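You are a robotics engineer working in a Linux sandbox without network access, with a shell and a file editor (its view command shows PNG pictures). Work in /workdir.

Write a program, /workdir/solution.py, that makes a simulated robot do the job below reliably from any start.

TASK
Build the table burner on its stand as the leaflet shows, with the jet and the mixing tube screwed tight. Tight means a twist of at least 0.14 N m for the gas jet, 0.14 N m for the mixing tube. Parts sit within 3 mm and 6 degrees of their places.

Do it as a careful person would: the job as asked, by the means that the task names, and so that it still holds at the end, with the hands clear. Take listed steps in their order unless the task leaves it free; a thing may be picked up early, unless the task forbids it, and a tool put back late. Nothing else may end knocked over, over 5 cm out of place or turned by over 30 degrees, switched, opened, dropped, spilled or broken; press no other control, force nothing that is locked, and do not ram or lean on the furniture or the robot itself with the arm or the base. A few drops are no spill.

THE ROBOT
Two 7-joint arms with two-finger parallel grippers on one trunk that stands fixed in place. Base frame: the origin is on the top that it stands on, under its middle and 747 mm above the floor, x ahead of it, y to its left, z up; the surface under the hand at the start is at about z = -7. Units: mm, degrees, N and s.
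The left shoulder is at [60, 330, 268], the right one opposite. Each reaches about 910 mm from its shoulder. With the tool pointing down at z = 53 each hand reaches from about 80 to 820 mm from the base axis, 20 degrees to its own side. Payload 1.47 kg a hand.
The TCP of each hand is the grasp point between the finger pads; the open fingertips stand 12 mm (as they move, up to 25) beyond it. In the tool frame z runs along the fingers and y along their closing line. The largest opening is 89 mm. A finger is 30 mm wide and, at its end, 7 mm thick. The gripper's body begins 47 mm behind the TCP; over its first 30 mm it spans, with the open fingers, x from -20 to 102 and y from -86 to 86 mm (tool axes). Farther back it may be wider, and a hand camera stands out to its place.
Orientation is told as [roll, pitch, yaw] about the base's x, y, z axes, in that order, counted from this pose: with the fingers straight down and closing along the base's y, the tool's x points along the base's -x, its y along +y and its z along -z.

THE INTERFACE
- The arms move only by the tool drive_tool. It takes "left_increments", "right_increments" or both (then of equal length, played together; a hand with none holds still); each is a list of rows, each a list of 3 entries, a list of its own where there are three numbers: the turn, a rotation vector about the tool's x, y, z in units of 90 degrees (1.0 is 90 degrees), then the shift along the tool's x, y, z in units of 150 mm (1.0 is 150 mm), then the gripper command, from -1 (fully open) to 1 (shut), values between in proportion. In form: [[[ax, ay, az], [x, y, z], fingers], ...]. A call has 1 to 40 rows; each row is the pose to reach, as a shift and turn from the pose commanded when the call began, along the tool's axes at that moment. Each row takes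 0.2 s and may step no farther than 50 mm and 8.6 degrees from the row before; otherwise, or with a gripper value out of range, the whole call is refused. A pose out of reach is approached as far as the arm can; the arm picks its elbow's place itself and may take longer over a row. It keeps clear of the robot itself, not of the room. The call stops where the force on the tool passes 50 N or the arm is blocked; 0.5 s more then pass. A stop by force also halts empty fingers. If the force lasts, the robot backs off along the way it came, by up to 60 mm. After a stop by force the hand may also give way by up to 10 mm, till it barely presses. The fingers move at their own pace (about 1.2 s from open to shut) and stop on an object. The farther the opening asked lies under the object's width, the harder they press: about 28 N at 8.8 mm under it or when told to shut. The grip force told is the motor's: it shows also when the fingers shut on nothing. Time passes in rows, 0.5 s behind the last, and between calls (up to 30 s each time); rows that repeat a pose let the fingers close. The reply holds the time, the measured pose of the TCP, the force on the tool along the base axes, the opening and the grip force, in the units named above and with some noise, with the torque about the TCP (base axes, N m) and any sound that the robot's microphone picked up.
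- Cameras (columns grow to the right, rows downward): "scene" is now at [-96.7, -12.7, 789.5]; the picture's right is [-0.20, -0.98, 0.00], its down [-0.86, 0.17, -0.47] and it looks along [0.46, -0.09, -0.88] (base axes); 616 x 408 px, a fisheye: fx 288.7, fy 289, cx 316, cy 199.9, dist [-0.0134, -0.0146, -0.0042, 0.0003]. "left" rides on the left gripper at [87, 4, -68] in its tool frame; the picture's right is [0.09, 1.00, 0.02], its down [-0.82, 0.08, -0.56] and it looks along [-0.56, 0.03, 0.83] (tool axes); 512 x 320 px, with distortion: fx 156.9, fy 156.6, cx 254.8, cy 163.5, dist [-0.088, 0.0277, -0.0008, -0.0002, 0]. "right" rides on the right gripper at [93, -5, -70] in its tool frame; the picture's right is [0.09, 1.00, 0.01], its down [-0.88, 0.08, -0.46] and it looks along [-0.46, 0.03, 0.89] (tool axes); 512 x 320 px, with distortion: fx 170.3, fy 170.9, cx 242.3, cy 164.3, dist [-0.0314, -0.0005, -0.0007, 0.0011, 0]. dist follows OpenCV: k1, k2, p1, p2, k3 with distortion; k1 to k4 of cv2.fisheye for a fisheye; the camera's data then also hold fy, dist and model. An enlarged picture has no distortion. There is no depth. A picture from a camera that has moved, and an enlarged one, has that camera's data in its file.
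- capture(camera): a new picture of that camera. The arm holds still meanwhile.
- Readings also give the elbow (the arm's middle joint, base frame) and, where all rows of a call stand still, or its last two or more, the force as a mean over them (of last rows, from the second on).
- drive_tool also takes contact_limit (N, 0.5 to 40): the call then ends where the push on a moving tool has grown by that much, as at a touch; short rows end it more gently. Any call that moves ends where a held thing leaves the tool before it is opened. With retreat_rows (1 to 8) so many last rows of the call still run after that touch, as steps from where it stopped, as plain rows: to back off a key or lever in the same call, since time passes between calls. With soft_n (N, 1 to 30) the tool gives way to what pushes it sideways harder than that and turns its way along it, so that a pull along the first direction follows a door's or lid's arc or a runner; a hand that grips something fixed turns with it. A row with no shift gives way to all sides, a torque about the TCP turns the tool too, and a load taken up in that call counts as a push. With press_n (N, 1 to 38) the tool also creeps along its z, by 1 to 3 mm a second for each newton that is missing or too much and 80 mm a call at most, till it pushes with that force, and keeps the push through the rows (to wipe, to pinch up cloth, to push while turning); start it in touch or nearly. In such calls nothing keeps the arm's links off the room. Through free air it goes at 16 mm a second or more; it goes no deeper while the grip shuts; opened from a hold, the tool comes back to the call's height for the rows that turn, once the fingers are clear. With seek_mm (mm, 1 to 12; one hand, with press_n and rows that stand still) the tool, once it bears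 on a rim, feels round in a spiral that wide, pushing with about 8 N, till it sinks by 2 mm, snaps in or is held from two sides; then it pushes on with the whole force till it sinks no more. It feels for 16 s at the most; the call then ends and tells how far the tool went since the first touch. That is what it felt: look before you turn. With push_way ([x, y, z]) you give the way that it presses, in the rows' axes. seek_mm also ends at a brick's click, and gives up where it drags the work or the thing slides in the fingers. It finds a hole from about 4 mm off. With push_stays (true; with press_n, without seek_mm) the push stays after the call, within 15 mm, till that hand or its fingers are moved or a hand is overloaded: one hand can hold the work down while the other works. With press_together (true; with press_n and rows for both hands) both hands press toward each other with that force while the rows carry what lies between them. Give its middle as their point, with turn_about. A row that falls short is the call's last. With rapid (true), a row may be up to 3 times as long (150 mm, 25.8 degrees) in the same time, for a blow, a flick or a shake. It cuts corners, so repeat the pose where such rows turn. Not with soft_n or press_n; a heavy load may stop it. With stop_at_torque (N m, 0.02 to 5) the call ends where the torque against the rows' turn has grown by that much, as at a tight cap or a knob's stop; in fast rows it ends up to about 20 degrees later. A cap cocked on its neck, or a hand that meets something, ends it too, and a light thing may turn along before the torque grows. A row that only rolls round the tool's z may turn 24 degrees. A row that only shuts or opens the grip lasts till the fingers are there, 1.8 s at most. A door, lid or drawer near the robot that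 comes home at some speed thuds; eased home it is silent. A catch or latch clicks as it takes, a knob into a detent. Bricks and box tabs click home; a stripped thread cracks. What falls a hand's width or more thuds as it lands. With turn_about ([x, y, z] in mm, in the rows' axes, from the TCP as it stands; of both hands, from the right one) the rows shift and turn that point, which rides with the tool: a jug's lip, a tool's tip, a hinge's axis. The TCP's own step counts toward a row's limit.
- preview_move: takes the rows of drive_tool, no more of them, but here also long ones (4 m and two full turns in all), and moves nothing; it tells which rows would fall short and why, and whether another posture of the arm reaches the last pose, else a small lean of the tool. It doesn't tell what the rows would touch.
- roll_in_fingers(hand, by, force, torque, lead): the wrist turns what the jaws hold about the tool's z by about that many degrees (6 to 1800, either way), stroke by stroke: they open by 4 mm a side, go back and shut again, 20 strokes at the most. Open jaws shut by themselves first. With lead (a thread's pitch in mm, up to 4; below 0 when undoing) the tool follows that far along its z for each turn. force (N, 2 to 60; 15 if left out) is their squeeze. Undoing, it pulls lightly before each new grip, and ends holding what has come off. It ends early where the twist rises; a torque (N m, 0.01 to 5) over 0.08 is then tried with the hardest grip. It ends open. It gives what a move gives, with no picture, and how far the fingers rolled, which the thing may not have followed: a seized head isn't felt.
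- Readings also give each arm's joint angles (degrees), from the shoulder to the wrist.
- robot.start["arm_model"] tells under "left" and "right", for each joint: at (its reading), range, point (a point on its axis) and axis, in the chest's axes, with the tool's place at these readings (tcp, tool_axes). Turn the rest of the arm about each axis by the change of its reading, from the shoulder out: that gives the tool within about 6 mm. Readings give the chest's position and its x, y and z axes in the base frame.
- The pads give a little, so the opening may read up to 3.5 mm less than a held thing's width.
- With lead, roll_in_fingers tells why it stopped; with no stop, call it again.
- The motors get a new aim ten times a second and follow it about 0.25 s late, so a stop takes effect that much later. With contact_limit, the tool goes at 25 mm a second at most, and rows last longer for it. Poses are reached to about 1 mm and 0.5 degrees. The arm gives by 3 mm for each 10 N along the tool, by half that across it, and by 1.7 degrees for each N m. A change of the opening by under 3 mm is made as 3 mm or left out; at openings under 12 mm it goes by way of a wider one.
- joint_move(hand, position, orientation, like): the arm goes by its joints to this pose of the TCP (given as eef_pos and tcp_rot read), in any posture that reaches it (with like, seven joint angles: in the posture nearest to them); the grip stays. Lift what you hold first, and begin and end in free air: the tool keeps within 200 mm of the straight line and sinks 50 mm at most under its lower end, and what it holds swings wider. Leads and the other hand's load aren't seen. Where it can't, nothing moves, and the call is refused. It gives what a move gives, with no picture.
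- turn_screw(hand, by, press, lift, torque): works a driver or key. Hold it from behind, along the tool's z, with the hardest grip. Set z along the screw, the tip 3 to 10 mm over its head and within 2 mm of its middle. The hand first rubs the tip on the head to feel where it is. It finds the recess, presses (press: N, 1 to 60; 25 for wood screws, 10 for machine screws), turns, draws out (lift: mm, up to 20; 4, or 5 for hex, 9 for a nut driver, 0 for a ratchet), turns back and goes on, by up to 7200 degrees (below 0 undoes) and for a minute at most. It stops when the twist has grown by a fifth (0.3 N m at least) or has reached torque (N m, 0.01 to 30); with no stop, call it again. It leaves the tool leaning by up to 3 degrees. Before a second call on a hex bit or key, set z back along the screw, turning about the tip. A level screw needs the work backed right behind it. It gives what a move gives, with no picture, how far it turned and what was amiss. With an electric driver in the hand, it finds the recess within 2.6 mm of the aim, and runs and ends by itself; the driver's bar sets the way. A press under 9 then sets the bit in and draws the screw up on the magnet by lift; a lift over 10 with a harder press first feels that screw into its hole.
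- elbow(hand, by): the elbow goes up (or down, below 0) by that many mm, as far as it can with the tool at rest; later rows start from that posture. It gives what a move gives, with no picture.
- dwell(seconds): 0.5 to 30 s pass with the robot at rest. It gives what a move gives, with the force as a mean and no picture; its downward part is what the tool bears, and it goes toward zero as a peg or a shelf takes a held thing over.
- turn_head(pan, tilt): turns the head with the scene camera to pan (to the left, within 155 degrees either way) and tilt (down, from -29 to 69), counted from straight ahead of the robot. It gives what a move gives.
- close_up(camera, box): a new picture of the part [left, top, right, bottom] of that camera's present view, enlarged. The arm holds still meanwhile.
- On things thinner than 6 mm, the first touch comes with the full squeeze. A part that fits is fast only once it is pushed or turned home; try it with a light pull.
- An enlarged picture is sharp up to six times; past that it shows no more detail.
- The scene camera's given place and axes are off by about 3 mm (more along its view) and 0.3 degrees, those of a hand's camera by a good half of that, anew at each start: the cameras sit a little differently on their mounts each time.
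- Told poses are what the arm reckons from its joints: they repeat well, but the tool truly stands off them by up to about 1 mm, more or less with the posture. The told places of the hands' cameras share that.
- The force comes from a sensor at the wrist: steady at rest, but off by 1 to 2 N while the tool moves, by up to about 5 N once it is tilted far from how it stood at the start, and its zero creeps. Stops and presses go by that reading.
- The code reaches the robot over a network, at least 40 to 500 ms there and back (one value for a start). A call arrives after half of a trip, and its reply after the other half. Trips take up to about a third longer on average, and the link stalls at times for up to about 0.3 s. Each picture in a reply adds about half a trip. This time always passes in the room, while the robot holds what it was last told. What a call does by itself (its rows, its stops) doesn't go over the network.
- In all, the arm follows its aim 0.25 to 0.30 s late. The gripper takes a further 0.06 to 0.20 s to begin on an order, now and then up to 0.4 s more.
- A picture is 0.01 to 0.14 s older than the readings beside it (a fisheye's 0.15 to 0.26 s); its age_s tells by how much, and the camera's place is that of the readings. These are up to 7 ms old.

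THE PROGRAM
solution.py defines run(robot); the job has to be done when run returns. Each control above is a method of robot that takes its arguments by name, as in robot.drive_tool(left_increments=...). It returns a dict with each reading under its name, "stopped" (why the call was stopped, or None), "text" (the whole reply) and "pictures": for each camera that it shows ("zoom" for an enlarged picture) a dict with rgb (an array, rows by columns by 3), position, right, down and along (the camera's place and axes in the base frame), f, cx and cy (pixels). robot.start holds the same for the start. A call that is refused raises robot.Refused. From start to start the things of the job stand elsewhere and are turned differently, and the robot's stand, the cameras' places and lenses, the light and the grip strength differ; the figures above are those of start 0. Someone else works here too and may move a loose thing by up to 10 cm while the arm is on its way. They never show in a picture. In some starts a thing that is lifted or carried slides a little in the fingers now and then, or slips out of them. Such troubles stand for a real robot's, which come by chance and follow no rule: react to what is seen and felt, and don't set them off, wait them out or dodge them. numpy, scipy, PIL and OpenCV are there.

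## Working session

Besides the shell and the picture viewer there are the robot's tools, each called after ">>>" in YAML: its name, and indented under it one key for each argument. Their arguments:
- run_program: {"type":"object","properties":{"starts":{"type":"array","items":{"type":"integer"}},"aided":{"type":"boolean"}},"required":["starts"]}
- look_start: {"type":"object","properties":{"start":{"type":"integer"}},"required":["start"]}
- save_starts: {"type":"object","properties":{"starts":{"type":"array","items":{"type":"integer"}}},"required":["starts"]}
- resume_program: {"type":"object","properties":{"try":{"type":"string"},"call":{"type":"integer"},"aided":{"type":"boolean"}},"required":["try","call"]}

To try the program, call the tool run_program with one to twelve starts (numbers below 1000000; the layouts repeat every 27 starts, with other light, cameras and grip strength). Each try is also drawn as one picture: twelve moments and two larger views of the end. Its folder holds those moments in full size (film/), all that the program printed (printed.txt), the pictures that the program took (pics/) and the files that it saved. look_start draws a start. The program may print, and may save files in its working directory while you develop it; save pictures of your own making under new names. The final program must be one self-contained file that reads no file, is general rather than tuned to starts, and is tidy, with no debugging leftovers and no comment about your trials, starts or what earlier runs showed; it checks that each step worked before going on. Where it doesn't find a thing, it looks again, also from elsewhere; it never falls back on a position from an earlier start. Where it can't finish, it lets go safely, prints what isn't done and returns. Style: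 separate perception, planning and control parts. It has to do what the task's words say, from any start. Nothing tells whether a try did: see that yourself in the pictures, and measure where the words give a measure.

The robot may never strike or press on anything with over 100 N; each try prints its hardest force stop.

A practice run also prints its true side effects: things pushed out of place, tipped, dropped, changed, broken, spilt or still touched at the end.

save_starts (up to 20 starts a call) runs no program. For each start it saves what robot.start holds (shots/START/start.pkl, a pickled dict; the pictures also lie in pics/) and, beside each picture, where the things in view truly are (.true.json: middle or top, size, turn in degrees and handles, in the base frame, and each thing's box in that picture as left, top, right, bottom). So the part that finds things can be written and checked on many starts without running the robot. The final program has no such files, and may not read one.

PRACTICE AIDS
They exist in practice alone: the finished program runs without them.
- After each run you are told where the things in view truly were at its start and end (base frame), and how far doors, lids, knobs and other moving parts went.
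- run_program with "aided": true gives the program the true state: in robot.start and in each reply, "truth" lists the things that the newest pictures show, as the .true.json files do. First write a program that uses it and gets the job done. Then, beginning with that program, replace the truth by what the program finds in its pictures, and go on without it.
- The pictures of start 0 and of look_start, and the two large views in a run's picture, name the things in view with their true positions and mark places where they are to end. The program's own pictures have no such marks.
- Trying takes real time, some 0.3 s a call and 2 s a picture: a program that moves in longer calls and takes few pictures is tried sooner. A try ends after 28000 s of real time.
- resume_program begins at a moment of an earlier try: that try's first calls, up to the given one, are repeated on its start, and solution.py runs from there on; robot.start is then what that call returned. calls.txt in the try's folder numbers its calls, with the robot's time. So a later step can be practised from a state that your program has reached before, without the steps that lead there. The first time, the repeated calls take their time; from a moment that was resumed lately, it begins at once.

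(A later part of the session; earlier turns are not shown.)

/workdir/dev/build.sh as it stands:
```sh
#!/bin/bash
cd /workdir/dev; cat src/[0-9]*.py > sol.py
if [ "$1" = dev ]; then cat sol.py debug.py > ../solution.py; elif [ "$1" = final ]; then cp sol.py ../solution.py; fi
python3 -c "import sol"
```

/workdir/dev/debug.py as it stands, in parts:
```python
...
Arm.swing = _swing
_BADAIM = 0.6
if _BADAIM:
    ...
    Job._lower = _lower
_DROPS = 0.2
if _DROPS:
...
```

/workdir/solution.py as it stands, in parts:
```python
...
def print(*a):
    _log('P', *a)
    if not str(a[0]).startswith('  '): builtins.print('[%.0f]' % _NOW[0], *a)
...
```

```bash
cd /workdir/dev; cat src/30_perception.py; sed -i 's/^_BADAIM = 0.6/_BADAIM = 0/; s/^_DROPS = 0.2/_DROPS = 0/' debug.py
```

```text
# ----------------------------------------------------------------------------------------------
# Perception: the edges that a solid of revolution would show are matched with a picture's edges.
# ----------------------------------------------------------------------------------------------

class Solid:
    """A part at its true size."""

    def __init__(self, part, scale):
        self.corners, self.holes = scale * np.array(part.outline, float), scale * np.array(part.holes)
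        self.sides = np.roll(self.corners, -1, 0) - self.corners
        ways = unit(self.sides)
        self.sharp = (np.sum(ways * np.roll(ways, 1, 0), 1) < 0.94) & (self.corners[:, 0] > 0)
        self.radius, self.length = self.corners.max(0)
        self.extent = math.hypot(self.radius, self.length / 2)
        self.opaque = part.tint is not GLASS
        self.faint_edge = 0.025 if self.opaque else 0.01

    def middle(self, pose):
        return pose.at(self.length / 2)

    def centred(self, middle, axis):
        return Frame.along(middle - axis * self.length / 2, axis)

    def reversed(self, pose):
        return Frame.along(pose.at(self.length), -pose.axis, pose.axes[:, 0])

    def depth_under_middle(self, axis):
        """How far the lowest point lies under the middle of the axis."""
        radii, heights = self.corners.T
        return float(np.max(radii * np.hypot(axis[0], axis[1]) - (heights - self.length / 2) * axis[2]))

    def distance(self, pose, points):
        """How far each point is from its surface; bores and hollows count as filled."""
        local = pose.to_local(points)
        radial, height = np.hypot(local[..., :1], local[..., 1:2]), local[..., 2:]
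        outer = self.sides[:, 1] > 0.9
        starts, ends = self.corners[outer], (self.corners + self.sides)[outer]
        sideways = radial - np.maximum(starts[:, 0], ends[:, 0])
        lengthwise = np.maximum(starts[:, 1] - height, height - ends[:, 1])
        outside = np.hypot(np.maximum(sideways, 0), np.maximum(lengthwise, 0))
        return np.min(outside + np.minimum(np.maximum(sideways, lengthwise), 0), axis=-1)

    def hides(self, pose, points, eye):
        """Which points it hides from the eye: their rays are cut with the cone of each side."""
        corners, sides, points = self.corners, self.sides, pose.to_local(points)
        rays = unit(pose.to_local(eye) - points)
        rise = np.where(abs(sides[:, 1]) < 1e-3, 1e-3, sides[:, 1])
        slope = sides[:, 0] / rise
        radius, growth = corners[:, 0] + slope * (points[:, 2:] - corners[:, 1]), slope * rays[:, 2:]
        a = np.sum(rays[:, :2] ** 2, 1, keepdims=True) - growth ** 2
        b = np.sum(points[:, :2] * rays[:, :2], 1, keepdims=True) - radius * growth
        c = np.sum(points[:, :2] ** 2, 1, keepdims=True) - radius ** 2
        square = b * b - a * c
        travel = (np.multiply.outer((-1, 1), np.sqrt(np.maximum(square, 0))) - b) / (a + 1e-15)
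        share = (points[:, 2:] + travel * rays[:, 2:] - corners[:, 1]) / rise
        return np.any((square >= 0) & (travel > 0.3) & (share >= 0) & (share <= 1), axis=(0, 2))

    def edges(self, pose, eye, step, screens=()):
        """Points on the rims and silhouettes that the eye sees past the screens, and the edges' directions."""
        facing = pose.facing(eye - pose.origin)
        eye_out, _, eye_up = facing.to_local(eye)
        rims = self.corners[self.sharp]
        rim, share = spread_evenly(np.clip(2 * np.pi * rims[:, 0] / step, 8, 160))
        round_angle = 2 * np.pi * share

        walls = self.sides[:, 1] > 1.5
        starts, sides = self.corners[walls], self.sides[walls]
        grazing = (starts[:, 0] + (eye_up - starts[:, 1]) * sides[:, 0] / sides[:, 1]) / max(eye_out, 1e-6)
        wall, share = spread_evenly(np.ceil(2 * np.hypot(*sides.T) / step) * (abs(grazing) < 1))
        on_wall, wall_angle = starts[wall] + share[:, None] * sides[wall], np.arccos(grazing[wall])

        section, angle = np.r_[rims[rim], on_wall, on_wall], np.r_[round_angle, wall_angle, -wall_angle]
        lengthwise = np.r_[np.zeros((len(rim), 2)), sides[wall], sides[wall]]
        around = np.arange(len(angle)) < len(rim)
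        cos, sin = np.cos(angle), np.sin(angle)
        points = facing.to_world(np.c_[section[:, 0] * cos, section[:, 0] * sin, section[:, 1]])
        ways = np.c_[lengthwise[:, 0] * cos - around * sin, lengthwise[:, 0] * sin + around * cos, lengthwise[:, 1]]
        ways = unit(ways) @ facing.axes.T

        foreshortening = np.linalg.norm(np.cross(ways, unit(points - eye)), axis=1)
        evenly = np.diff(np.floor(np.cumsum(foreshortening)), prepend=0) > 0
        points, ways = points[evenly], ways[evenly]
        hidden = self.hides(pose, points, eye) & (self.opaque | (facing.to_local(points)[:, 0] < 0))
        for solid, place in screens:
            hidden |= solid.opaque & solid.hides(place, points, eye)
        return points[~hidden], ways[~hidden]


def spread_evenly(counts):
    """For so many samples on each item: the item's index and the share along it, for every sample."""
    counts = counts.astype(int)
    items = np.repeat(np.arange(len(counts)), counts)
    return items, (np.arange(len(items)) - (np.cumsum(counts) - counts)[items] + 0.5) / counts[items]


class View:
    """An undistorted picture, its camera's pose and its field of oriented edges."""
    BINS = 12               # edge directions told apart in a scan

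    def __init__(self, picture, correction=Frame(np.zeros(3))):
        self.rgb = picture["rgb"]
        self.camera = camera_frame(picture) @ correction
        self.eye = self.camera.origin
        self.focal, self.centre = picture["f"], np.array([picture["cx"], picture["cy"]])
        self.size = np.array(self.rgb.shape[1::-1])
        smooth = cv2.GaussianBlur(self.rgb.astype(np.float32), (0, 0), 0.8)
        level = 32 * (cv2.GaussianBlur(smooth, (0, 0), 6) + 40)
        dx, dy = cv2.Scharr(smooth, -1, 1, 0) / level, cv2.Scharr(smooth, -1, 0, 1) / level
        doubled = np.dstack([(dx * dx - dy * dy).mean(2), 2 * (dx * dy).mean(2)])
        contrast = np.sqrt(np.linalg.norm(doubled, axis=2)) + 1e-6
        self.field = doubled / contrast[..., None]
        self.ridges = contrast * (contrast > 0.8 * cv2.dilate(contrast, np.ones((3, 3))))
        self._attention, self._widened = 1.0, {}

    def project(self, points):
        local = self.camera.to_local(points)
        return self.centre + self.focal * local[..., :2] / np.maximum(local[..., 2:], 1)

    def cast(self, pixels, height):
        """Where the rays through pixels meet a level plane."""
        rays = np.c_[(pixels - self.centre) / self.focal, np.ones(len(pixels))] @ self.camera.axes.T
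        return self.eye + rays * (height - self.eye[2]) / rays[:, 2:]

    def shows(self, points):
        pixels = self.project(points)
        return np.all((pixels > 2) & (pixels < self.size - 3), axis=-1)

    def index(self, points, shifts=None):
        """The rows and columns of the points' pixels; with shifts, one line of them for each shift."""
        local = np.float32(self.camera.to_local(points).T)
        if shifts is not None:
            local = local[:, None] + np.float32(shifts @ self.camera.axes).T[..., None]
        gain = np.float32(self.focal) / np.maximum(local[2], 1)
        return tuple(np.clip(local[k] * gain + np.float32(self.centre[k] + 0.5), 0, int(self.size[k]) - 1).astype(int)
                     for k in (1, 0))

    def pixel_size(self, point):
        return self.camera.to_local(point)[2] / self.focal

    def normals(self, points, ways):
        return unit((self.project(points + 0.01 * ways) - self.project(points))[:, ::-1] * (1, -1))

    def attend(self, weights):
        """Sets how much the edge at each pixel counts in scans."""
        self._attention, self._widened = weights, {}

    def widened_edges(self, radius, faint):
        """For each edge direction, the strength of the best such edge within radius pixels."""
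        if (radius, faint) not in self._widened:
            ways = unit(self.field).astype(np.float32)
            strength = self._attention * edge_strength(self.ridges, faint)
            kernel = cv2.getStructuringElement(cv2.MORPH_ELLIPSE, (2 * radius + 1,) * 2)
            layers = []
            for angle in 2 * np.pi * np.arange(self.BINS) / self.BINS:
                aligned = ways @ np.float32([np.cos(angle), np.sin(angle)])
                layer = cv2.dilate(strength * np.clip(4 * aligned - 2.7, 0, 1), kernel)
                layers.append(np.pad((255 * layer[1:-1, 1:-1]).astype(np.uint8), 1))
            self._widened[radius, faint] = np.stack(layers)
        return self._widened[radius, faint]

    def nearest_edges(self, pixels, normals, spread, faint):
        """The offset along each normal to the likeliest parallel edge, and a weight for that edge."""
        reach = math.ceil(2.5 * spread) + 1
        offsets = np.arange(-reach, reach + 0.1, 0.5)
        probes = (pixels[:, None] + offsets[:, None] * normals[:, None]).astype(np.float32)
        found = cv2.remap(self.field, probes, None, cv2.INTER_CUBIC)
        x, y = normals[:, :1], normals[:, 1:]
        aligned = found[..., 0] * (x * x - y * y) + found[..., 1] * 2 * x * y
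        before, here, after = aligned[:, :-2], aligned[:, 1:-1], aligned[:, 2:]
        peak = (here > before) & (here >= after) & (here > 0.7 * np.linalg.norm(found[:, 1:-1], axis=2))
        places = offsets[1:-1] + peak * 0.25 * (after - before) / np.maximum(2 * here - before - after, 1e-6)
        weights = peak * edge_strength(here, faint) * np.exp(-0.25 * (places / spread) ** 2)
        best = np.arange(len(pixels)), weights.argmax(1)
        return places[best], weights[best]

    def tints(self):
        """Log red/green, blue/green and brightness of each pixel, against the picture's prevailing colour."""
        logs = np.log(cv2.GaussianBlur(self.rgb.astype(np.float32), (0, 0), 1.5) + 4)
        red, green, blue = logs.transpose(2, 0, 1)
        tints = np.dstack([red - green, blue - green, green])
        covered = self.rgb.any(2)
        return (tints - np.median(tints[covered], axis=0)) * covered[..., None]


def edge_strength(contrast, faint):
    """Maps the relative change of brightness per pixel to 0..1; a faint edge counts half."""
    return contrast ** 2 / (contrast ** 2 + faint ** 2)


def direction_bins(normals):
    """Each edge's direction bin, and weights that keep one direction from ruling a score."""
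    bins = np.rint(np.arctan2(normals[:, 1], normals[:, 0]) / np.pi * View.BINS).astype(int) % View.BINS
    weights = 1 / (np.bincount(bins)[bins] + len(bins) / View.BINS)
    return bins, weights / weights.sum()


def camera_frame(picture):
    axes = np.c_[picture["right"], picture["down"], picture["along"]]
    return Frame(np.array(picture["position"], float), Rotation.from_matrix(axes).as_matrix())


def stitch(pictures):
    """Joins enlarged pictures that one camera took from one place."""
    focal = max(picture["f"] for picture in pictures)
    corners = np.array([(np.array(corner) - (picture["cx"], picture["cy"])) * focal / picture["f"]
                        for picture in pictures for corner in ((0, 0), picture["rgb"].shape[1::-1])])
    centre, size = -corners.min(0), tuple(int(extent) for extent in np.ptp(corners, axis=0))
    total = 0
    for picture in pictures:
        gain = focal / picture["f"]
        warp = np.c_[gain * np.eye(2), centre - gain * np.array([picture["cx"], picture["cy"]])]
        weight = np.outer(*(np.bartlett(count + 2)[1:-1] for count in picture["rgb"].shape[:2]))[..., None]
        layers = np.dstack([picture["rgb"] * weight, weight]).astype(np.float32)
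        total = total + cv2.warpAffine(layers, warp, size, flags=cv2.INTER_CUBIC)
    rgb = np.clip(total[..., :3] / np.maximum(total[..., 3:], 1e-9), 0, 255)
    return dict(pictures[0], rgb=rgb, f=focal, cx=centre[0], cy=centre[1])


@dataclass
class Sighting:
    pose: Frame
    score: float            # mean strength of the picture's edges along the expected ones, 0 to 1


def fit(view, solid, pose, slack, screens=()):
    """Moves pose until the solid's edges lie on the picture's.

    slack is how far the pose may plausibly be off: sideways, in height and in tilt.
    """
    stiffness = np.array([slack[0], slack[0], slack[1]] + [math.radians(slack[2])] * 3) ** -2.0
    start, change, score = pose, np.zeros(6), 0.0
    for spread in (1.5, 1.5, 1.0, 1.0, 0.7, 0.7, 0.5, 0.5, 0.4, 0.3):
        middle = solid.middle(pose)
        points, ways = solid.edges(pose, view.eye, 1.5, screens)
        shown = view.shows(points)
        if shown.sum() < max(20, len(shown) / 2):
            return Sighting(pose, 0.0)
        points, normals = points[shown], view.normals(points, ways)[shown]
        reach = max(spread / view.pixel_size(middle), 0.6)
        offsets, weights = view.nearest_edges(view.project(points), normals, reach, solid.faint_edge)
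        local = view.camera.to_local(points)
        across = np.c_[normals, -np.sum(normals * local[:, :2], 1) / local[:, 2]] @ view.camera.axes.T
        rows = np.c_[across, np.cross(points - middle, across)] * (weights / spread)[:, None]
        misses = offsets * local[:, 2] / view.focal * weights / spread
        change += np.linalg.solve(rows.T @ rows + np.diag(stiffness), rows.T @ misses - stiffness * change)
        pose = solid.centred(solid.middle(start) + change[:3], Rotation.from_rotvec(change[3:]).apply(start.axis))
        score = float(weights @ direction_bins(normals)[1])
    return Sighting(pose, score)


def scan(view, solid, axis, middles, step, screens=()):
    """The best two of many neighbouring places, step apart, by a rough edge score."""
    centre = middles.mean(0)
    points, ways = solid.edges(solid.centred(centre, axis), view.eye, solid.radius / 4, screens)
    bins, weights = direction_bins(view.normals(points, ways))
    layers = view.widened_edges(max(1, round(0.4 * step / view.pixel_size(centre))), solid.faint_edge)
    scores = layers[(bins, *view.index(points, middles - centre))] @ np.float32(weights / 255)
    return [(float(scores[k]), middles[k], axis) for k in np.argsort(-scores)[:2]]


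def shortlist(solid, scanned, count):
    return [solid.centred(middle, axis) for _, middle, axis in sorted(scanned, key=lambda hit: -hit[0])[:count]]


def is_standing(pose):
    return abs(pose.axis[2]) > math.cos(math.radians(6))


def resting_axes(solid, tilts):
    """The directions in which a solid's axis may point at these tilts, close enough together for a scan."""
    turns = round(solid.length * 0.5) + 18
    return [direction(360 * k / turns, tilt) for tilt in tilts for k in range(turns if tilt % 180 else 1)]


def best_of(sightings):
    return max(sightings, key=lambda sighting: sighting.score)


def locate(view, solid, guess, reach, slack, screens=()):
    """Finds the solid near a guess. reach is how far to search: across the view, along it and in tilt."""
    step = 2.0
    sight = Frame.along(solid.middle(guess), solid.middle(guess) - view.eye)
    layers = [sight.to_world(grid_around(depth * UP, reach[0], step))
              for depth in np.linspace(-reach[1], reach[1], 2 * round(reach[1] / 5) + 1)]
    axes = [unit(guess.axes @ (np.radians(lean) + UP)) for lean in grid_around(np.zeros(3), reach[2], 6)]
    scanned = [hit for layer in layers for axis in axes for hit in scan(view, solid, axis, layer, step, screens)]
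    best = best_of(fit(view, solid, pose, slack, screens) for pose in (guess, *shortlist(solid, scanned, 5)))
    return Sighting(best.pose.facing(guess.axes[:, 0]), best.score)


def locate_any_way_up(view, solid, tilts, guess, reach):
    """Finds the solid, at whichever of the tilts, on the level on which the guess rests."""
    step = 2.0
    floor = grid_around(solid.middle(guess) - UP * solid.depth_under_middle(guess.axis), reach, step)
    poses = []
    for tilt in tilts:
        scanned = [hit for axis in resting_axes(solid, (tilt,))
                   for hit in scan(view, solid, axis, floor + UP * solid.depth_under_middle(axis), step)[:1]]
        poses += shortlist(solid, scanned, 4)
    return best_of(fit(view, solid, pose, (5, 3, 8)) for pose in poses)


def find_holes(view, solid, pose):
    """Rolls the pose about its axis so that its x points at one of the four air holes."""
    wall, height, size = solid.holes
    facing = pose.facing(view.eye - pose.origin)
    bearings, around = np.meshgrid(np.radians(range(-60, 60)), np.radians(range(0, 360, 15)), indexing="ij")
    angle = bearings + np.arcsin(size * np.cos(around) / wall)
    rims = facing.to_world(np.dstack([wall * np.cos(angle), wall * np.sin(angle), height + size * np.sin(around)]))
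    points, ways = rims.reshape(-1, 3), unit(np.roll(rims, -1, 1) - np.roll(rims, 1, 1)).reshape(-1, 3)
    spread = max(0.25 / view.pixel_size(pose.at(height)), 0.6)
    _, weights = view.nearest_edges(view.project(points), view.normals(points, ways), spread, solid.faint_edge)
    scores = weights.reshape(bearings.shape).mean(1)
    bearing = math.degrees(bearings[scores.argmax(), 0])
    return Sighting(pose.facing(facing.axes @ direction(bearing)), float(scores.max()))


def orient_by_holes(view, solid, pose):
    """The pose with its x at an air hole, and end for end if the holes clearly say so."""
    as_is, other_way = find_holes(view, solid, pose), find_holes(view, solid, solid.reversed(pose))
    return best_of([Sighting(pose, 0.35), as_is, Sighting(other_way.pose, 0.7 * other_way.score)]).pose


def calibrate(looks):
    """Solves for the hand cameras' mounting errors from several looks at one thing.

    A look is the camera's number, its told frame, and the thing's place in that frame as found with its nominal
    size. Returns the thing's place, its scale, the cameras' corrections and the worst miss.
    """
    leeway = np.r_[[1e3] * 3, 0.1, ([1.5] * 3 + [0.003] * 3) * len(SIDES)]
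    rows, values = [np.diag(1 / leeway)], [(np.arange(len(leeway)) == 3) / leeway]
    for number, camera, sight in looks:
        weight = np.diag([4.0, 4.0, 2.0]) @ Frame.along(sight, sight).axes.T
        mounting = np.kron(np.eye(len(SIDES))[number], np.c_[-np.eye(3), np.cross(np.eye(3), sight)])
        rows.append(weight @ np.c_[camera.axes.T, -sight, mounting])
        values.append(weight @ camera.axes.T @ camera.origin)
    solution = np.linalg.lstsq(np.concatenate(rows), np.concatenate(values), rcond=None)[0]
    miss = max(np.linalg.norm(row @ solution - value) / 4 for row, value in zip(rows[1:], values[1:]))
    errors = solution[4:].reshape(-1, 6)
    corrections = [Frame(error[:3], Rotation.from_rotvec(error[3:]).as_matrix()) for error in errors]
    return solution[:3], float(solution[3]), corrections, miss


def likeness(tints, part):
    """How well each tint suits the part's material, 0 to 1."""
    if part.tint is GLASS:
        return np.clip(-tints[..., 0] / 0.025, 0, 1) * np.clip((0.22 - tints[..., 1]) / 0.1, 0, 1)
    tint = np.float32(part.tint)
    leeway = np.float32([0.07, 0.08, 0.3]) + np.float32([0.15, 0.3, 0.5]) * np.hypot(*tint[:2])
    return np.exp(-0.5 * np.sum(((tints - tint) / leeway) ** 2, -1))
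```

```bash
cd /workdir/dev; ./build.sh final; awk 'length>120' ../solution.py; wc -l ../solution.py; cat > unused.py <<'E'
import ast,collections,re
src=open('../solution.py').read();t=ast.parse(src)
uses=collections.Counter()
for n in ast.walk(t):
    if isinstance(n,ast.Name) and isinstance(n.ctx,ast.Load): uses[n.id]+=1
    if isinstance(n,ast.Attribute) and isinstance(n.ctx,ast.Load): uses[n.attr]+=1
for n in ast.walk(t):
    nm=None
    if isinstance(n,(ast.FunctionDef,ast.ClassDef)): nm=n.name
    elif isinstance(n,ast.Name) and isinstance(n.ctx,ast.Store): nm=n.id
    elif isinstance(n,ast.Attribute) and isinstance(n.ctx,ast.Store): nm=n.attr
    elif isinstance(n,ast.alias): nm=n.asname or n.name
    if nm and not uses[nm] and nm!='_' and not nm.startswith('__'): print('unused',nm,n.lineno)
for f in ast.walk(t):
    if isinstance(f,ast.FunctionDef):
        ld={n.id for n in ast.walk(f) if isinstance(n,ast.Name) and isinstance(n.ctx,ast.Load)}
        st={n.id for n in ast.walk(f) if isinstance(n,ast.Name) and isinstance(n.ctx,ast.Store)}|{a.arg for a in f.args.args}
        u=st-ld-{'_','self'}
        if u: print('local',f.name,u)
E
python3 unused.py; grep -n "print(" ../solution.py; tail -5 ../solution.py
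```

```text
1863 ../solution.py
1840:        print(f"Not done: {', '.join(left)}." if left else "The burner is built.")
1853:                print(f"Setback: {setback}.")
        self.finish()


def run(robot):
    Job(robot).run()
```

>>> run_program:
  starts: [114,115,116,117,118,119,120,121,122,123,124,125]

```text
start 114: the program ran to its end; ended at 652 s after 325 calls; force stops 0; side effects: none; picture: runs/023_start114/film.png
truly, at the start (base frame, mm): burner stand middle [336.0, -37.0, 26.0], turned -132.0 degrees; air shutter middle [303.0, 161.0, 20.0], turned 16.0 degrees; pierced gallery middle [313.0, 330.0, 28.0], turned 20.0 degrees; clay burner head middle [379.0, -339.0, 23.0], turned 74.0 degrees; tall mantle middle [268.0, -309.0, 36.0], turned -107.0 degrees; glass chimney middle [537.0, -336.0, 24.0], turned 87.0 degrees; gas jet middle [332.0, 86.0, 10.0], turned 10.0 degrees; mixing tube middle [246.0, 114.0, 17.0], turned -79.0 degrees; table burner parts board middle [313.0, 233.0, 11.0], turned -86.0 degrees; table burner parts board middle [352.0, -344.0, 9.0], turned -89.0 degrees; table burner leaflet middle [601.0, -11.0, 137.0], turned -85.0 degrees
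truly, at the end (base frame, mm): burner stand middle [335.0, -37.0, 26.0], turned -132.0 degrees; air shutter middle [335.0, -37.0, 79.0], turned 47.0 degrees; pierced gallery middle [335.0, -38.0, 124.0], turned -10.0 degrees; clay burner head middle [336.0, -38.0, 145.0], turned 124.0 degrees; tall mantle middle [336.0, -38.0, 176.0], turned -7.0 degrees; glass chimney middle [335.0, -38.0, 180.0], turned 26.0 degrees; gas jet middle [335.0, -37.0, 55.0], turned 134.0 degrees; mixing tube middle [335.0, -37.0, 90.0], turned -132.0 degrees; table burner parts board middle [352.0, -344.0, 9.0], turned -89.0 degrees; table burner parts board middle [313.0, 233.0, 11.0], turned -86.0 degrees
The burner is built.

start 115: the program ran to its end; ended at 697 s after 314 calls; force stops 0; side effects: none; picture: runs/023_start115/film.png
truly, at the start (base frame, mm): burner stand middle [270.0, 43.0, 17.0], turned 0.0 degrees; air shutter middle [258.0, 375.0, 11.0], turned 0.0 degrees; pierced gallery middle [377.0, 377.0, 19.0], turned -134.0 degrees; clay burner head middle [356.0, -106.0, 14.0], turned -8.0 degrees; tall mantle middle [300.0, -287.0, 28.0], turned 92.0 degrees; glass chimney middle [345.0, -196.0, 57.0], turned 166.0 degrees; gas jet middle [320.0, 255.0, 1.0], turned -157.0 degrees; mixing tube middle [217.0, 331.0, 13.0], turned 59.0 degrees; table burner leaflet middle [587.0, 15.0, 113.0], turned -87.0 degrees; table burner parts board middle [318.0, -199.0, 0.0], turned -87.0 degrees; table burner parts board middle [303.0, 389.0, 2.0], turned -89.0 degrees
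truly, at the end (base frame, mm): burner stand middle [270.0, 43.0, 17.0], turned 0.0 degrees; air shutter middle [270.0, 44.0, 71.0], turned -66.0 degrees; pierced gallery middle [271.0, 43.0, 116.0], turned 156.0 degrees; clay burner head middle [271.0, 43.0, 137.0], turned -19.0 degrees; tall mantle middle [271.0, 43.0, 168.0], turned 151.0 degrees; glass chimney middle [271.0, 42.0, 172.0], turned 156.0 degrees; gas jet middle [270.0, 43.0, 47.0], turned 84.0 degrees; mixing tube middle [270.0, 43.0, 82.0], turned -65.0 degrees; table burner parts board middle [303.0, 389.0, 2.0], turned -89.0 degrees; table burner parts board middle [318.0, -199.0, 0.0], turned -87.0 degrees
The burner is built.

start 116: the program ran to its end; ended at 689 s after 347 calls; force stops 0; side effects: none; picture: runs/023_start116/film.png
truly, at the start (base frame, mm): burner stand middle [343.0, -63.0, 24.0], turned 161.0 degrees; air shutter middle [291.0, 208.0, 18.0], turned -145.0 degrees; pierced gallery middle [382.0, 337.0, 26.0], turned 19.0 degrees; clay burner head middle [455.0, -213.0, 11.0], turned 83.0 degrees; tall mantle middle [412.0, -421.0, 34.0], turned 54.0 degrees; glass chimney middle [437.0, -342.0, 62.0], turned -88.0 degrees; gas jet middle [281.0, 157.0, 19.0], turned 169.0 degrees; mixing tube middle [473.0, 291.0, 11.0], turned -142.0 degrees; table burner parts board middle [321.0, 240.0, 10.0], turned -82.0 degrees; table burner leaflet middle [613.0, -22.0, 135.0], turned -84.0 degrees; table burner parts board middle [386.0, -356.0, 8.0], turned -91.0 degrees
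truly, at the end (base frame, mm): burner stand middle [344.0, -63.0, 24.0], turned 161.0 degrees; air shutter middle [344.0, -63.0, 75.0], turned 172.0 degrees; pierced gallery middle [344.0, -63.0, 117.0], turned -21.0 degrees; clay burner head middle [344.0, -64.0, 137.0], turned 86.0 degrees; tall mantle middle [344.0, -63.0, 166.0], turned 74.0 degrees; glass chimney middle [345.0, -63.0, 170.0], turned -38.0 degrees; gas jet middle [344.0, -63.0, 52.0], turned 14.0 degrees; mixing tube middle [344.0, -63.0, 85.0], turned 171.0 degrees; table burner parts board middle [386.0, -356.0, 8.0], turned -91.0 degrees; table burner parts board middle [321.0, 240.0, 10.0], turned -82.0 degrees
Setback: the clay burner head has moved.
The burner is built.

start 117: the program ran to its end; ended at 885 s after 351 calls; force stops 0; side effects: none; picture: runs/023_start117/film.png
truly, at the start (base frame, mm): burner stand middle [219.0, -54.0, 17.0], turned 164.0 degrees; air shutter middle [227.0, 161.0, 11.0], turned 116.0 degrees; pierced gallery middle [304.0, 298.0, 19.0], turned 79.0 degrees; clay burner head middle [318.0, -326.0, 14.0], turned 18.0 degrees; tall mantle middle [403.0, -409.0, 27.0], turned -62.0 degrees; glass chimney middle [269.0, -483.0, 56.0], turned 154.0 degrees; gas jet middle [282.0, 148.0, 11.0], turned 75.0 degrees; mixing tube middle [356.0, 159.0, 11.0], turned -27.0 degrees; table burner leaflet middle [527.0, 8.0, 129.0], turned -84.0 degrees; table burner parts board middle [256.0, 222.0, 2.0], turned -87.0 degrees; table burner parts board middle [306.0, -408.0, 0.0], turned -82.0 degrees
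truly, at the end (base frame, mm): burner stand middle [241.0, 32.0, 17.0], turned 164.0 degrees; air shutter middle [241.0, 31.0, 70.0], turned 79.0 degrees; pierced gallery middle [241.0, 32.0, 114.0], turned 70.0 degrees; clay burner head middle [241.0, 32.0, 135.0], turned 38.0 degrees; tall mantle middle [241.0, 32.0, 165.0], turned -22.0 degrees; glass chimney middle [241.0, 32.0, 169.0], turned -36.0 degrees; gas jet middle [241.0, 32.0, 46.0], turned -159.0 degrees; mixing tube middle [241.0, 32.0, 80.0], turned 169.0 degrees; table burner parts board middle [306.0, -408.0, 0.0], turned -82.0 degrees; table burner parts board middle [256.0, 222.0, 2.0], turned -87.0 degrees
Setback: the left hand's camera has too few views of the stand.
The burner is built.

start 118: the program ran to its end; ended at 624 s after 305 calls; force stops 0; side effects: none; picture: runs/023_start118/film.png
truly, at the start (base frame, mm): burner stand middle [280.0, -2.0, 25.0], turned 79.0 degrees; air shutter middle [254.0, 182.0, 18.0], turned -49.0 degrees; pierced gallery middle [399.0, 244.0, 27.0], turned -88.0 degrees; clay burner head middle [317.0, -196.0, 22.0], turned 138.0 degrees; tall mantle middle [383.0, -219.0, 35.0], turned 12.0 degrees; glass chimney middle [532.0, -299.0, 23.0], turned 92.0 degrees; gas jet middle [274.0, 234.0, 19.0], turned -117.0 degrees; mixing tube middle [292.0, 330.0, 21.0], turned -76.0 degrees; table burner leaflet middle [580.0, -19.0, 137.0], turned -87.0 degrees; table burner parts board middle [309.0, 274.0, 9.0], turned -86.0 degrees; table burner parts board middle [317.0, -297.0, 7.0], turned -84.0 degrees
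truly, at the end (base frame, mm): burner stand middle [280.0, -2.0, 25.0], turned 79.0 degrees; air shutter middle [280.0, -1.0, 80.0], turned -34.0 degrees; pierced gallery middle [280.0, -2.0, 127.0], turned -128.0 degrees; clay burner head middle [280.0, -2.0, 149.0], turned 167.0 degrees; tall mantle middle [280.0, -3.0, 181.0], turned 34.0 degrees; glass chimney middle [280.0, -3.0, 185.0], turned 7.0 degrees; gas jet middle [280.0, -2.0, 55.0], turned -82.0 degrees; mixing tube middle [280.0, -2.0, 91.0], turned 147.0 degrees; table burner parts board middle [318.0, -297.0, 7.0], turned -84.0 degrees; table burner parts board middle [309.0, 274.0, 9.0], turned -86.0 degrees
The burner is built.

start 119: the program ran to its end; ended at 714 s after 339 calls; force stops 0; side effects: none; picture: runs/023_start119/film.png
truly, at the start (base frame, mm): burner stand middle [308.0, 82.0, 21.0], turned -133.0 degrees; air shutter middle [301.0, 288.0, 14.0], turned -35.0 degrees; pierced gallery middle [294.0, 447.0, 23.0], turned 68.0 degrees; clay burner head middle [245.0, -141.0, 7.0], turned 66.0 degrees; tall mantle middle [396.0, -246.0, 31.0], turned 132.0 degrees; glass chimney middle [346.0, -90.0, 62.0], turned -74.0 degrees; gas jet middle [268.0, 214.0, 4.0], turned -54.0 degrees; mixing tube middle [383.0, 445.0, 15.0], turned 179.0 degrees; table burner leaflet middle [596.0, 69.0, 124.0], turned -83.0 degrees; table burner parts board middle [364.0, -167.0, 2.0], turned -86.0 degrees; table burner parts board middle [305.0, 358.0, 5.0], turned -91.0 degrees
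truly, at the end (base frame, mm): burner stand middle [243.0, 35.0, 21.0], turned -136.0 degrees; air shutter middle [243.0, 35.0, 76.0], turned 20.0 degrees; pierced gallery middle [242.0, 35.0, 123.0], turned -82.0 degrees; clay burner head middle [242.0, 35.0, 145.0], turned 54.0 degrees; tall mantle middle [242.0, 36.0, 177.0], turned 171.0 degrees; glass chimney middle [242.0, 34.0, 181.0], turned -94.0 degrees; gas jet middle [243.0, 35.0, 51.0], turned -58.0 degrees; mixing tube middle [243.0, 35.0, 87.0], turned 110.0 degrees; table burner parts board middle [305.0, 358.0, 5.0], turned -91.0 degrees
Setback: the left hand's camera has too few views of the stand.
The burner is built.

start 120: the program ran to its end; ended at 741 s after 310 calls; force stops 0; side effects: none; picture: runs/023_start120/film.png
truly, at the start (base frame, mm): burner stand middle [315.0, -16.0, 21.0], turned -129.0 degrees; air shutter middle [239.0, 133.0, 5.0], turned -95.0 degrees; pierced gallery middle [389.0, 365.0, 22.0], turned -67.0 degrees; clay burner head middle [313.0, -231.0, 18.0], turned 2.0 degrees; tall mantle middle [376.0, -365.0, 30.0], turned -133.0 degrees; glass chimney middle [393.0, -272.0, 59.0], turned 13.0 degrees; gas jet middle [348.0, 213.0, 15.0], turned -52.0 degrees; mixing tube middle [303.0, 368.0, 16.0], turned 121.0 degrees; table burner leaflet middle [594.0, -60.0, 120.0], turned -85.0 degrees; table burner parts board middle [328.0, 294.0, 6.0], turned -85.0 degrees; table burner parts board middle [338.0, -317.0, 4.0], turned -77.0 degrees
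truly, at the end (base frame, mm): burner stand middle [314.0, -16.0, 21.0], turned -128.0 degrees; air shutter middle [314.0, -16.0, 71.0], turned -97.0 degrees; pierced gallery middle [314.0, -16.0, 114.0], turned -137.0 degrees; clay burner head middle [315.0, -16.0, 135.0], turned 31.0 degrees; tall mantle middle [315.0, -16.0, 164.0], turned -23.0 degrees; glass chimney middle [315.0, -16.0, 168.0], turned 53.0 degrees; gas jet middle [314.0, -16.0, 48.0], turned 146.0 degrees; mixing tube middle [314.0, -16.0, 82.0], turned -97.0 degrees; table burner parts board middle [338.0, -317.0, 4.0], turned -77.0 degrees; table burner parts board middle [328.0, 294.0, 6.0], turned -85.0 degrees
The burner is built.

start 121: the program ran to its end; ended at 732 s after 345 calls; force stops 0; side effects: none; picture: runs/023_start121/film.png
truly, at the start (base frame, mm): burner stand middle [322.0, 26.0, 19.0], turned -87.0 degrees; air shutter middle [360.0, 265.0, 13.0], turned 59.0 degrees; pierced gallery middle [459.0, 267.0, 14.0], turned 117.0 degrees; clay burner head middle [199.0, -133.0, 4.0], turned -88.0 degrees; tall mantle middle [366.0, -232.0, 28.0], turned -130.0 degrees; glass chimney middle [337.0, -143.0, 56.0], turned 47.0 degrees; gas jet middle [305.0, 255.0, 14.0], turned 141.0 degrees; mixing tube middle [369.0, 427.0, 6.0], turned -138.0 degrees; table burner parts board middle [340.0, 323.0, 5.0], turned -93.0 degrees; table burner parts board middle [332.0, -177.0, 3.0], turned -88.0 degrees; table burner leaflet middle [611.0, 3.0, 138.0], turned -91.0 degrees
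truly, at the end (base frame, mm): burner stand middle [322.0, 26.0, 19.0], turned -87.0 degrees; air shutter middle [322.0, 26.0, 68.0], turned 86.0 degrees; pierced gallery middle [322.0, 26.0, 110.0], turned -106.0 degrees; tall mantle middle [322.0, 25.0, 158.0], turned -141.0 degrees; glass chimney middle [322.0, 25.0, 162.0], turned 41.0 degrees; gas jet middle [322.0, 26.0, 46.0], turned -107.0 degrees; mixing tube middle [322.0, 26.0, 78.0], turned -1.0 degrees; table burner parts board middle [341.0, 323.0, 5.0], turned -93.0 degrees; table burner parts board middle [332.0, -177.0, 3.0], turned -88.0 degrees
The burner is built.

start 122: the program ran to its end; ended at 587 s after 298 calls; force stops 0; side effects: none; picture: runs/023_start122/film.png
truly, at the start (base frame, mm): burner stand middle [334.0, -41.0, 22.0], turned 89.0 degrees; air shutter middle [359.0, 153.0, 15.0], turned -126.0 degrees; pierced gallery middle [408.0, 242.0, 24.0], turned 55.0 degrees; clay burner head middle [329.0, -242.0, 18.0], turned -5.0 degrees; tall mantle middle [398.0, -251.0, 32.0], turned -6.0 degrees; glass chimney middle [419.0, -345.0, 63.0], turned -121.0 degrees; gas jet middle [288.0, 148.0, 16.0], turned -72.0 degrees; mixing tube middle [407.0, 143.0, 17.0], turned -82.0 degrees; table burner leaflet middle [595.0, -3.0, 121.0], turned -84.0 degrees; table burner parts board middle [370.0, -317.0, 4.0], turned -88.0 degrees; table burner parts board middle [321.0, 217.0, 6.0], turned -85.0 degrees
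truly, at the end (base frame, mm): burner stand middle [334.0, -41.0, 22.0], turned 89.0 degrees; air shutter middle [334.0, -41.0, 76.0], turned -125.0 degrees; pierced gallery middle [333.0, -42.0, 123.0], turned 9.0 degrees; clay burner head middle [334.0, -42.0, 145.0], turned 15.0 degrees; tall mantle middle [334.0, -41.0, 176.0], turned -18.0 degrees; glass chimney middle [333.0, -41.0, 180.0], turned -81.0 degrees; gas jet middle [334.0, -41.0, 52.0], turned -96.0 degrees; mixing tube middle [334.0, -41.0, 88.0], turned -34.0 degrees; table burner parts board middle [370.0, -317.0, 4.0], turned -88.0 degrees; table burner parts board middle [321.0, 217.0, 6.0], turned -85.0 degrees
The burner is built.

start 123: the program ran to its end; ended at 661 s after 301 calls; force stops 0; side effects: none; picture: runs/023_start123/film.png
truly, at the start (base frame, mm): burner stand middle [265.0, -3.0, 20.0], turned 91.0 degrees; air shutter middle [307.0, 88.0, 4.0], turned -102.0 degrees; pierced gallery middle [292.0, 321.0, 15.0], turned -42.0 degrees; clay burner head middle [358.0, -392.0, 17.0], turned -11.0 degrees; tall mantle middle [320.0, -336.0, 30.0], turned 1.0 degrees; glass chimney middle [386.0, -260.0, 49.0], turned -27.0 degrees; gas jet middle [246.0, 159.0, 14.0], turned 46.0 degrees; mixing tube middle [346.0, 241.0, 16.0], turned 13.0 degrees; table burner leaflet middle [535.0, -76.0, 128.0], turned -90.0 degrees; table burner parts board middle [265.0, 203.0, 5.0], turned -90.0 degrees; table burner parts board middle [284.0, -374.0, 3.0], turned -74.0 degrees
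truly, at the end (base frame, mm): burner stand middle [265.0, -3.0, 20.0], turned 91.0 degrees; air shutter middle [264.0, -3.0, 72.0], turned -77.0 degrees; pierced gallery middle [264.0, -4.0, 115.0], turned 74.0 degrees; clay burner head middle [265.0, -3.0, 136.0], turned 61.0 degrees; tall mantle middle [265.0, -4.0, 166.0], turned 103.0 degrees; glass chimney middle [265.0, -3.0, 170.0], turned 24.0 degrees; gas jet middle [265.0, -3.0, 48.0], turned 32.0 degrees; mixing tube middle [265.0, -3.0, 82.0], turned 103.0 degrees; table burner parts board middle [284.0, -374.0, 3.0], turned -74.0 degrees; table burner parts board middle [265.0, 203.0, 5.0], turned -90.0 degrees
The burner is built.

start 124: the program ran to its end; ended at 983 s after 454 calls; force stops 0; side effects: none; picture: runs/023_start124/film.png
truly, at the start (base frame, mm): burner stand middle [260.0, -64.0, 19.0], turned 64.0 degrees; air shutter middle [368.0, 240.0, 13.0], turned -28.0 degrees; pierced gallery middle [320.0, 305.0, 21.0], turned -50.0 degrees; clay burner head middle [307.0, -234.0, 16.0], turned -143.0 degrees; tall mantle middle [427.0, -306.0, 19.0], turned -10.0 degrees; glass chimney middle [139.0, -161.0, 17.0], turned -130.0 degrees; gas jet middle [351.0, 119.0, 4.0], turned 118.0 degrees; mixing tube middle [482.0, 183.0, 10.0], turned 57.0 degrees; table burner parts board middle [368.0, 256.0, 4.0], turned -91.0 degrees; table burner parts board middle [302.0, -315.0, 3.0], turned -91.0 degrees; table burner leaflet middle [597.0, -49.0, 123.0], turned -93.0 degrees
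truly, at the end (base frame, mm): burner stand middle [260.0, -64.0, 19.0], turned 64.0 degrees; air shutter middle [260.0, -64.0, 68.0], turned -45.0 degrees; pierced gallery middle [260.0, -64.0, 110.0], turned -50.0 degrees; clay burner head middle [261.0, -64.0, 130.0], turned -175.0 degrees; tall mantle middle [261.0, -64.0, 159.0], turned 32.0 degrees; glass chimney middle [261.0, -64.0, 163.0], turned -19.0 degrees; gas jet middle [260.0, -64.0, 46.0], turned -100.0 degrees; mixing tube middle [260.0, -64.0, 78.0], turned -136.0 degrees; table burner parts board middle [302.0, -315.0, 3.0], turned -91.0 degrees; table burner parts board middle [368.0, 256.0, 5.0], turned -91.0 degrees
Setback: the clay burner head has moved.
Setback: the clay burner head does not go in.
The burner is built.

start 125: the program ran to its end; ended at 613 s after 302 calls; force stops 0; side effects: none; picture: runs/023_start125/film.png
truly, at the start (base frame, mm): burner stand middle [314.0, 75.0, 24.0], turned 117.0 degrees; air shutter middle [335.0, 337.0, 18.0], turned -66.0 degrees; pierced gallery middle [430.0, 342.0, 25.0], turned 76.0 degrees; clay burner head middle [367.0, -274.0, 21.0], turned -136.0 degrees; tall mantle middle [330.0, -324.0, 33.0], turned -18.0 degrees; glass chimney middle [368.0, -165.0, 60.0], turned -169.0 degrees; gas jet middle [346.0, 204.0, 9.0], turned -38.0 degrees; mixing tube middle [313.0, 410.0, 20.0], turned 55.0 degrees; table burner leaflet middle [586.0, 26.0, 127.0], turned -95.0 degrees; table burner parts board middle [340.0, 353.0, 9.0], turned -103.0 degrees; table burner parts board middle [350.0, -229.0, 8.0], turned -121.0 degrees
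truly, at the end (base frame, mm): burner stand middle [314.0, 75.0, 24.0], turned 117.0 degrees; air shutter middle [313.0, 75.0, 73.0], turned -38.0 degrees; pierced gallery middle [314.0, 75.0, 114.0], turned 24.0 degrees; tall mantle middle [314.0, 76.0, 162.0], turned 46.0 degrees; glass chimney middle [314.0, 76.0, 166.0], turned -151.0 degrees; gas jet middle [314.0, 75.0, 50.0], turned 39.0 degrees; mixing tube middle [314.0, 75.0, 83.0], turned 52.0 degrees; table burner parts board middle [340.0, 353.0, 9.0], turned -103.0 degrees; table burner parts board middle [350.0, -229.0, 8.0], turned -121.0 degrees
The burner is built.
```

View /workdir/runs/023_start124/film.png

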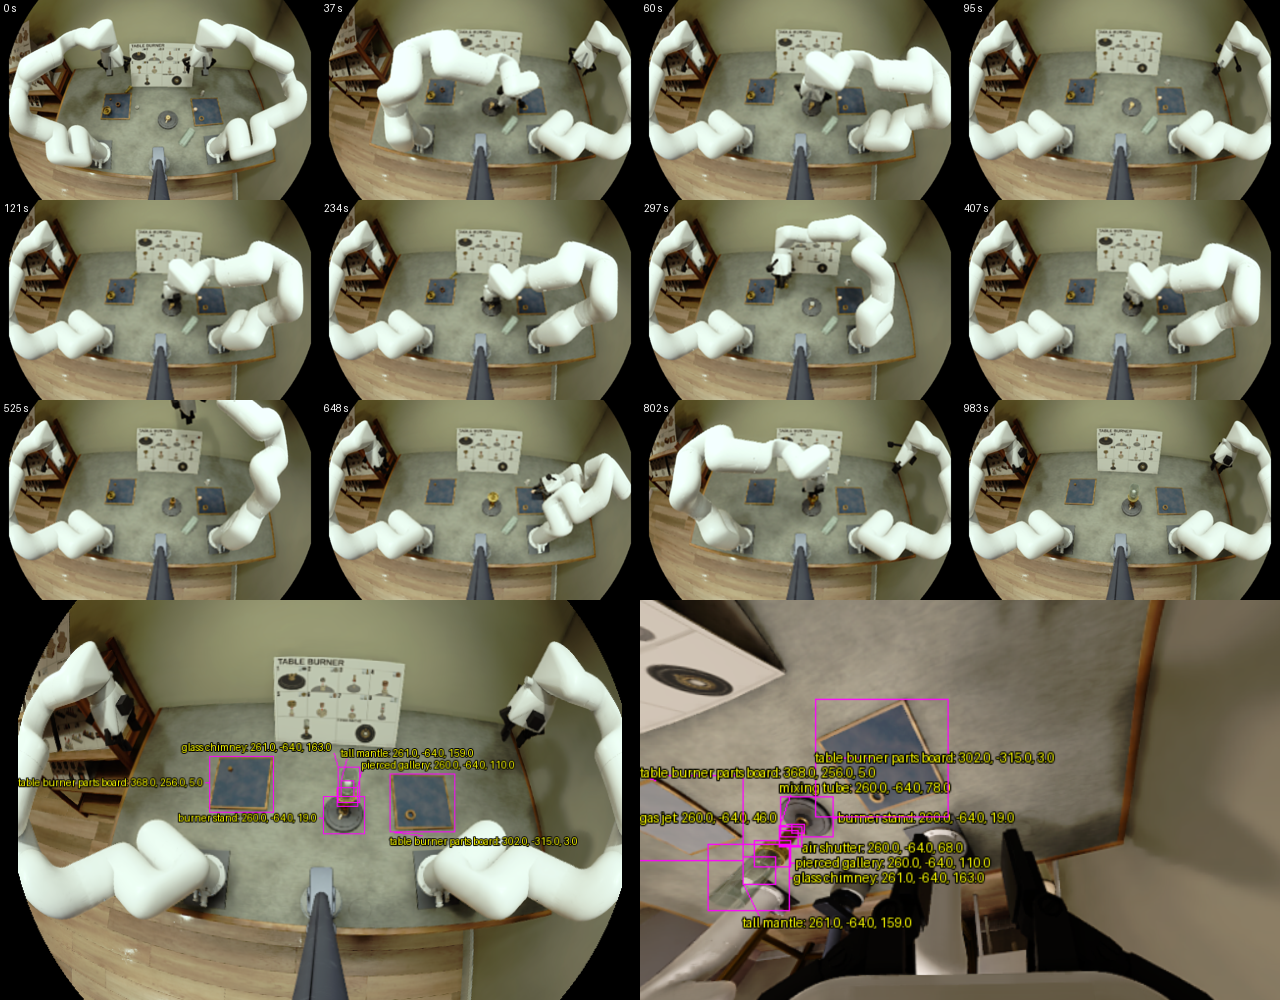

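```bash
cd /workdir/runs/023_start124; ls; ls pics | wc -l; ls film; sed -n '230,345p' calls.txt | cut -c1-210
```

```text
calls.txt
film
film.png
pics
printed.txt
solution.py
280
00_0s.png
01_37s.png
02_60s.png
03_95s.png
04_121s.png
05_234s.png
06_297s.png
07_407s.png
08_525s.png
09_648s.png
10_802s.png
11_983s.png
230 594.9 s close_up
231 595.3 s close_up
232 595.8 s close_up
233 600.6 s joint_move
234 601.9 s dwell
235 602.2 s close_up
236 602.9 s close_up
237 603.4 s close_up
238 605.9 s joint_move
239 606.2 s close_up
240 606.7 s close_up
241 607.2 s close_up
242 612.2 s joint_move
243 613.5 s dwell
244 613.8 s close_up
245 624.4 s joint_move
246 625.8 s joint_move
247 627.0 s dwell
248 627.4 s preview_move
249 627.7 s close_up
250 635.9 s joint_move
251 637.2 s dwell
252 637.5 s preview_move
253 637.8 s close_up
254 640.6 s drive_tool
255 640.9 s close_up
256 644.1 s drive_tool
257 646.1 s drive_tool
258 648.1 s drive_tool
259 648.6 s preview_move
260 652.3 s drive_tool
261 654.0 s joint_move
262 654.4 s preview_move
263 658.0 s drive_tool
264 660.0 s joint_move
265 661.3 s dwell
266 661.6 s preview_move
267 661.9 s close_up
268 662.5 s close_up
269 664.2 s drive_tool
270 664.5 s close_up
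271 665.1 s close_up
272 666.8 s drive_tool
273 670.4 s drive_tool
274 672.0 s drive_tool
275 673.8 s drive_tool
276 674.1 s close_up
277 674.7 s close_up
278 676.4 s drive_tool
279 680.0 s drive_tool
280 681.8 s drive_tool
281 683.4 s drive_tool
282 683.7 s close_up
283 684.3 s close_up
284 685.8 s drive_tool
285 689.7 s drive_tool
286 691.4 s drive_tool
287 693.0 s drive_tool
288 693.3 s close_up
289 693.9 s close_up
290 695.5 s drive_tool
291 699.0 s drive_tool
292 700.7 s drive_tool
293 702.4 s drive_tool
294 702.7 s close_up
295 703.3 s close_up
296 705.0 s drive_tool
297 707.4 s drive_tool
298 709.1 s drive_tool
299 710.5 s drive_tool
300 712.3 s dwell
301 714.1 s dwell
302 716.2 s drive_tool
303 716.5 s preview_move
304 722.6 s drive_tool
305 722.9 s preview_move
306 726.3 s drive_tool
307 727.8 s joint_move
308 728.0 s close_up
309 728.5 s close_up
310 729.0 s close_up
311 732.0 s preview_move
312 738.1 s drive_tool
313 738.4 s preview_move
314 743.6 s drive_tool
315 745.0 s joint_move
316 746.3 s dwell
317 746.6 s preview_move
318 746.9 s close_up
319 750.5 s drive_tool
320 753.2 s drive_tool
321 755.1 s drive_tool
322 757.1 s drive_tool
323 759.2 s joint_move
324 760.5 s dwell
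325 761.0 s close_up
326 761.6 s close_up
327 762.1 s close_up
328 764.4 s joint_move
329 764.7 s close_up
330 765.1 s close_up
331 765.6 s close_up
332 770.5 s joint_move
333 771.8 s dwell
334 772.1 s close_up
335 775.6 s joint_move
336 776.9 s dwell
337 777.2 s preview_move
338 777.5 s close_up
339 780.1 s drive_tool
340 780.4 s close_up
341 783.4 s drive_tool
342 785.5 s drive_tool
343 787.5 s drive_tool
344 788.0 s preview_move
345 791.4 s drive_tool
```

```bash
cd /workdir/runs/023_start124; python3 - <<'E'
import glob,json
from PIL import Image
calls=[l.split() for l in open('calls.txt')]
z=[c for c in calls if c[-1]=='close_up']
fs=sorted(glob.glob('pics/*zoom*.png'));print(len(z),len(fs),fs[:3],fs[-3:])
E
ls pics | sed -n '100,200p' | tr '\n' ' '
```

```text
136 136 ['pics/005_zoom.png', 'pics/007_zoom.png', 'pics/008_zoom.png'] ['pics/489_zoom.png', 'pics/490_zoom.png', 'pics/495_zoom.png']
183_zoom.png 186_zoom.json 186_zoom.png 197_zoom.json 197_zoom.png 200_zoom.json 200_zoom.png 201_zoom.json 201_zoom.png 203_zoom.json 203_zoom.png 204_zoom.json 204_zoom.png 209_zoom.json 209_zoom.png 211_zoom.json 211_zoom.png 212_zoom.json 212_zoom.png 213_zoom.json 213_zoom.png 219_zoom.json 219_zoom.png 221_zoom.json 221_zoom.png 231_zoom.json 231_zoom.png 232_zoom.json 232_zoom.png 235_zoom.json 235_zoom.png 236_zoom.json 236_zoom.png 241_zoom.json 241_zoom.png 243_zoom.json 243_zoom.png 244_zoom.json 244_zoom.png 245_zoom.json 245_zoom.png 250_zoom.json 250_zoom.png 254_zoom.json 254_zoom.png 257_zoom.json 257_zoom.png 263_zoom.json 263_zoom.png 264_zoom.json 264_zoom.png 265_zoom.json 265_zoom.png 268_zoom.json 268_zoom.png 269_zoom.json 269_zoom.png 270_zoom.json 270_zoom.png 272_zoom.json 272_zoom.png 273_zoom.json 273_zoom.png 274_zoom.json 274_zoom.png 277_zoom.json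 277_zoom.png 283_zoom.json 283_zoom.png 287_zoom.json 287_zoom.png 289_zoom.json 289_zoom.png 302_zoom.json 302_zoom.png 303_zoom.json 303_zoom.png 305_zoom.json 305_zoom.png 306_zoom.json 306_zoom.png 311_zoom.json 311_zoom.png 312_zoom.json 312_zoom.png 318_zoom.json 318_zoom.png 319_zoom.json 319_zoom.png 324_zoom.json 324_zoom.png 325_zoom.json 325_zoom.png 330_zoom.json 330_zoom.png 331_zoom.json 331_zoom.png 345_zoom.json 345_zoom.png 346_zoom.json 346_zoom.png 
```

```bash
cd /workdir/runs/023_start124; python3 - <<'E'
from PIL import Image
ids=[302,303,305,306,311,312,318,319,330,331]
o=Image.new('RGB',(4*340,3*340))
for k,i in enumerate(ids):
    im=Image.open(f'pics/{i}_zoom.png');im.thumbnail((340,340));o.paste(im,(k%4*340,k//4*340))
o.save('/tmp/o.png')
E
cd /workdir/dev; cp ../solution.py final_v1.py; ./build.sh dev
```

```text
(no output)
```

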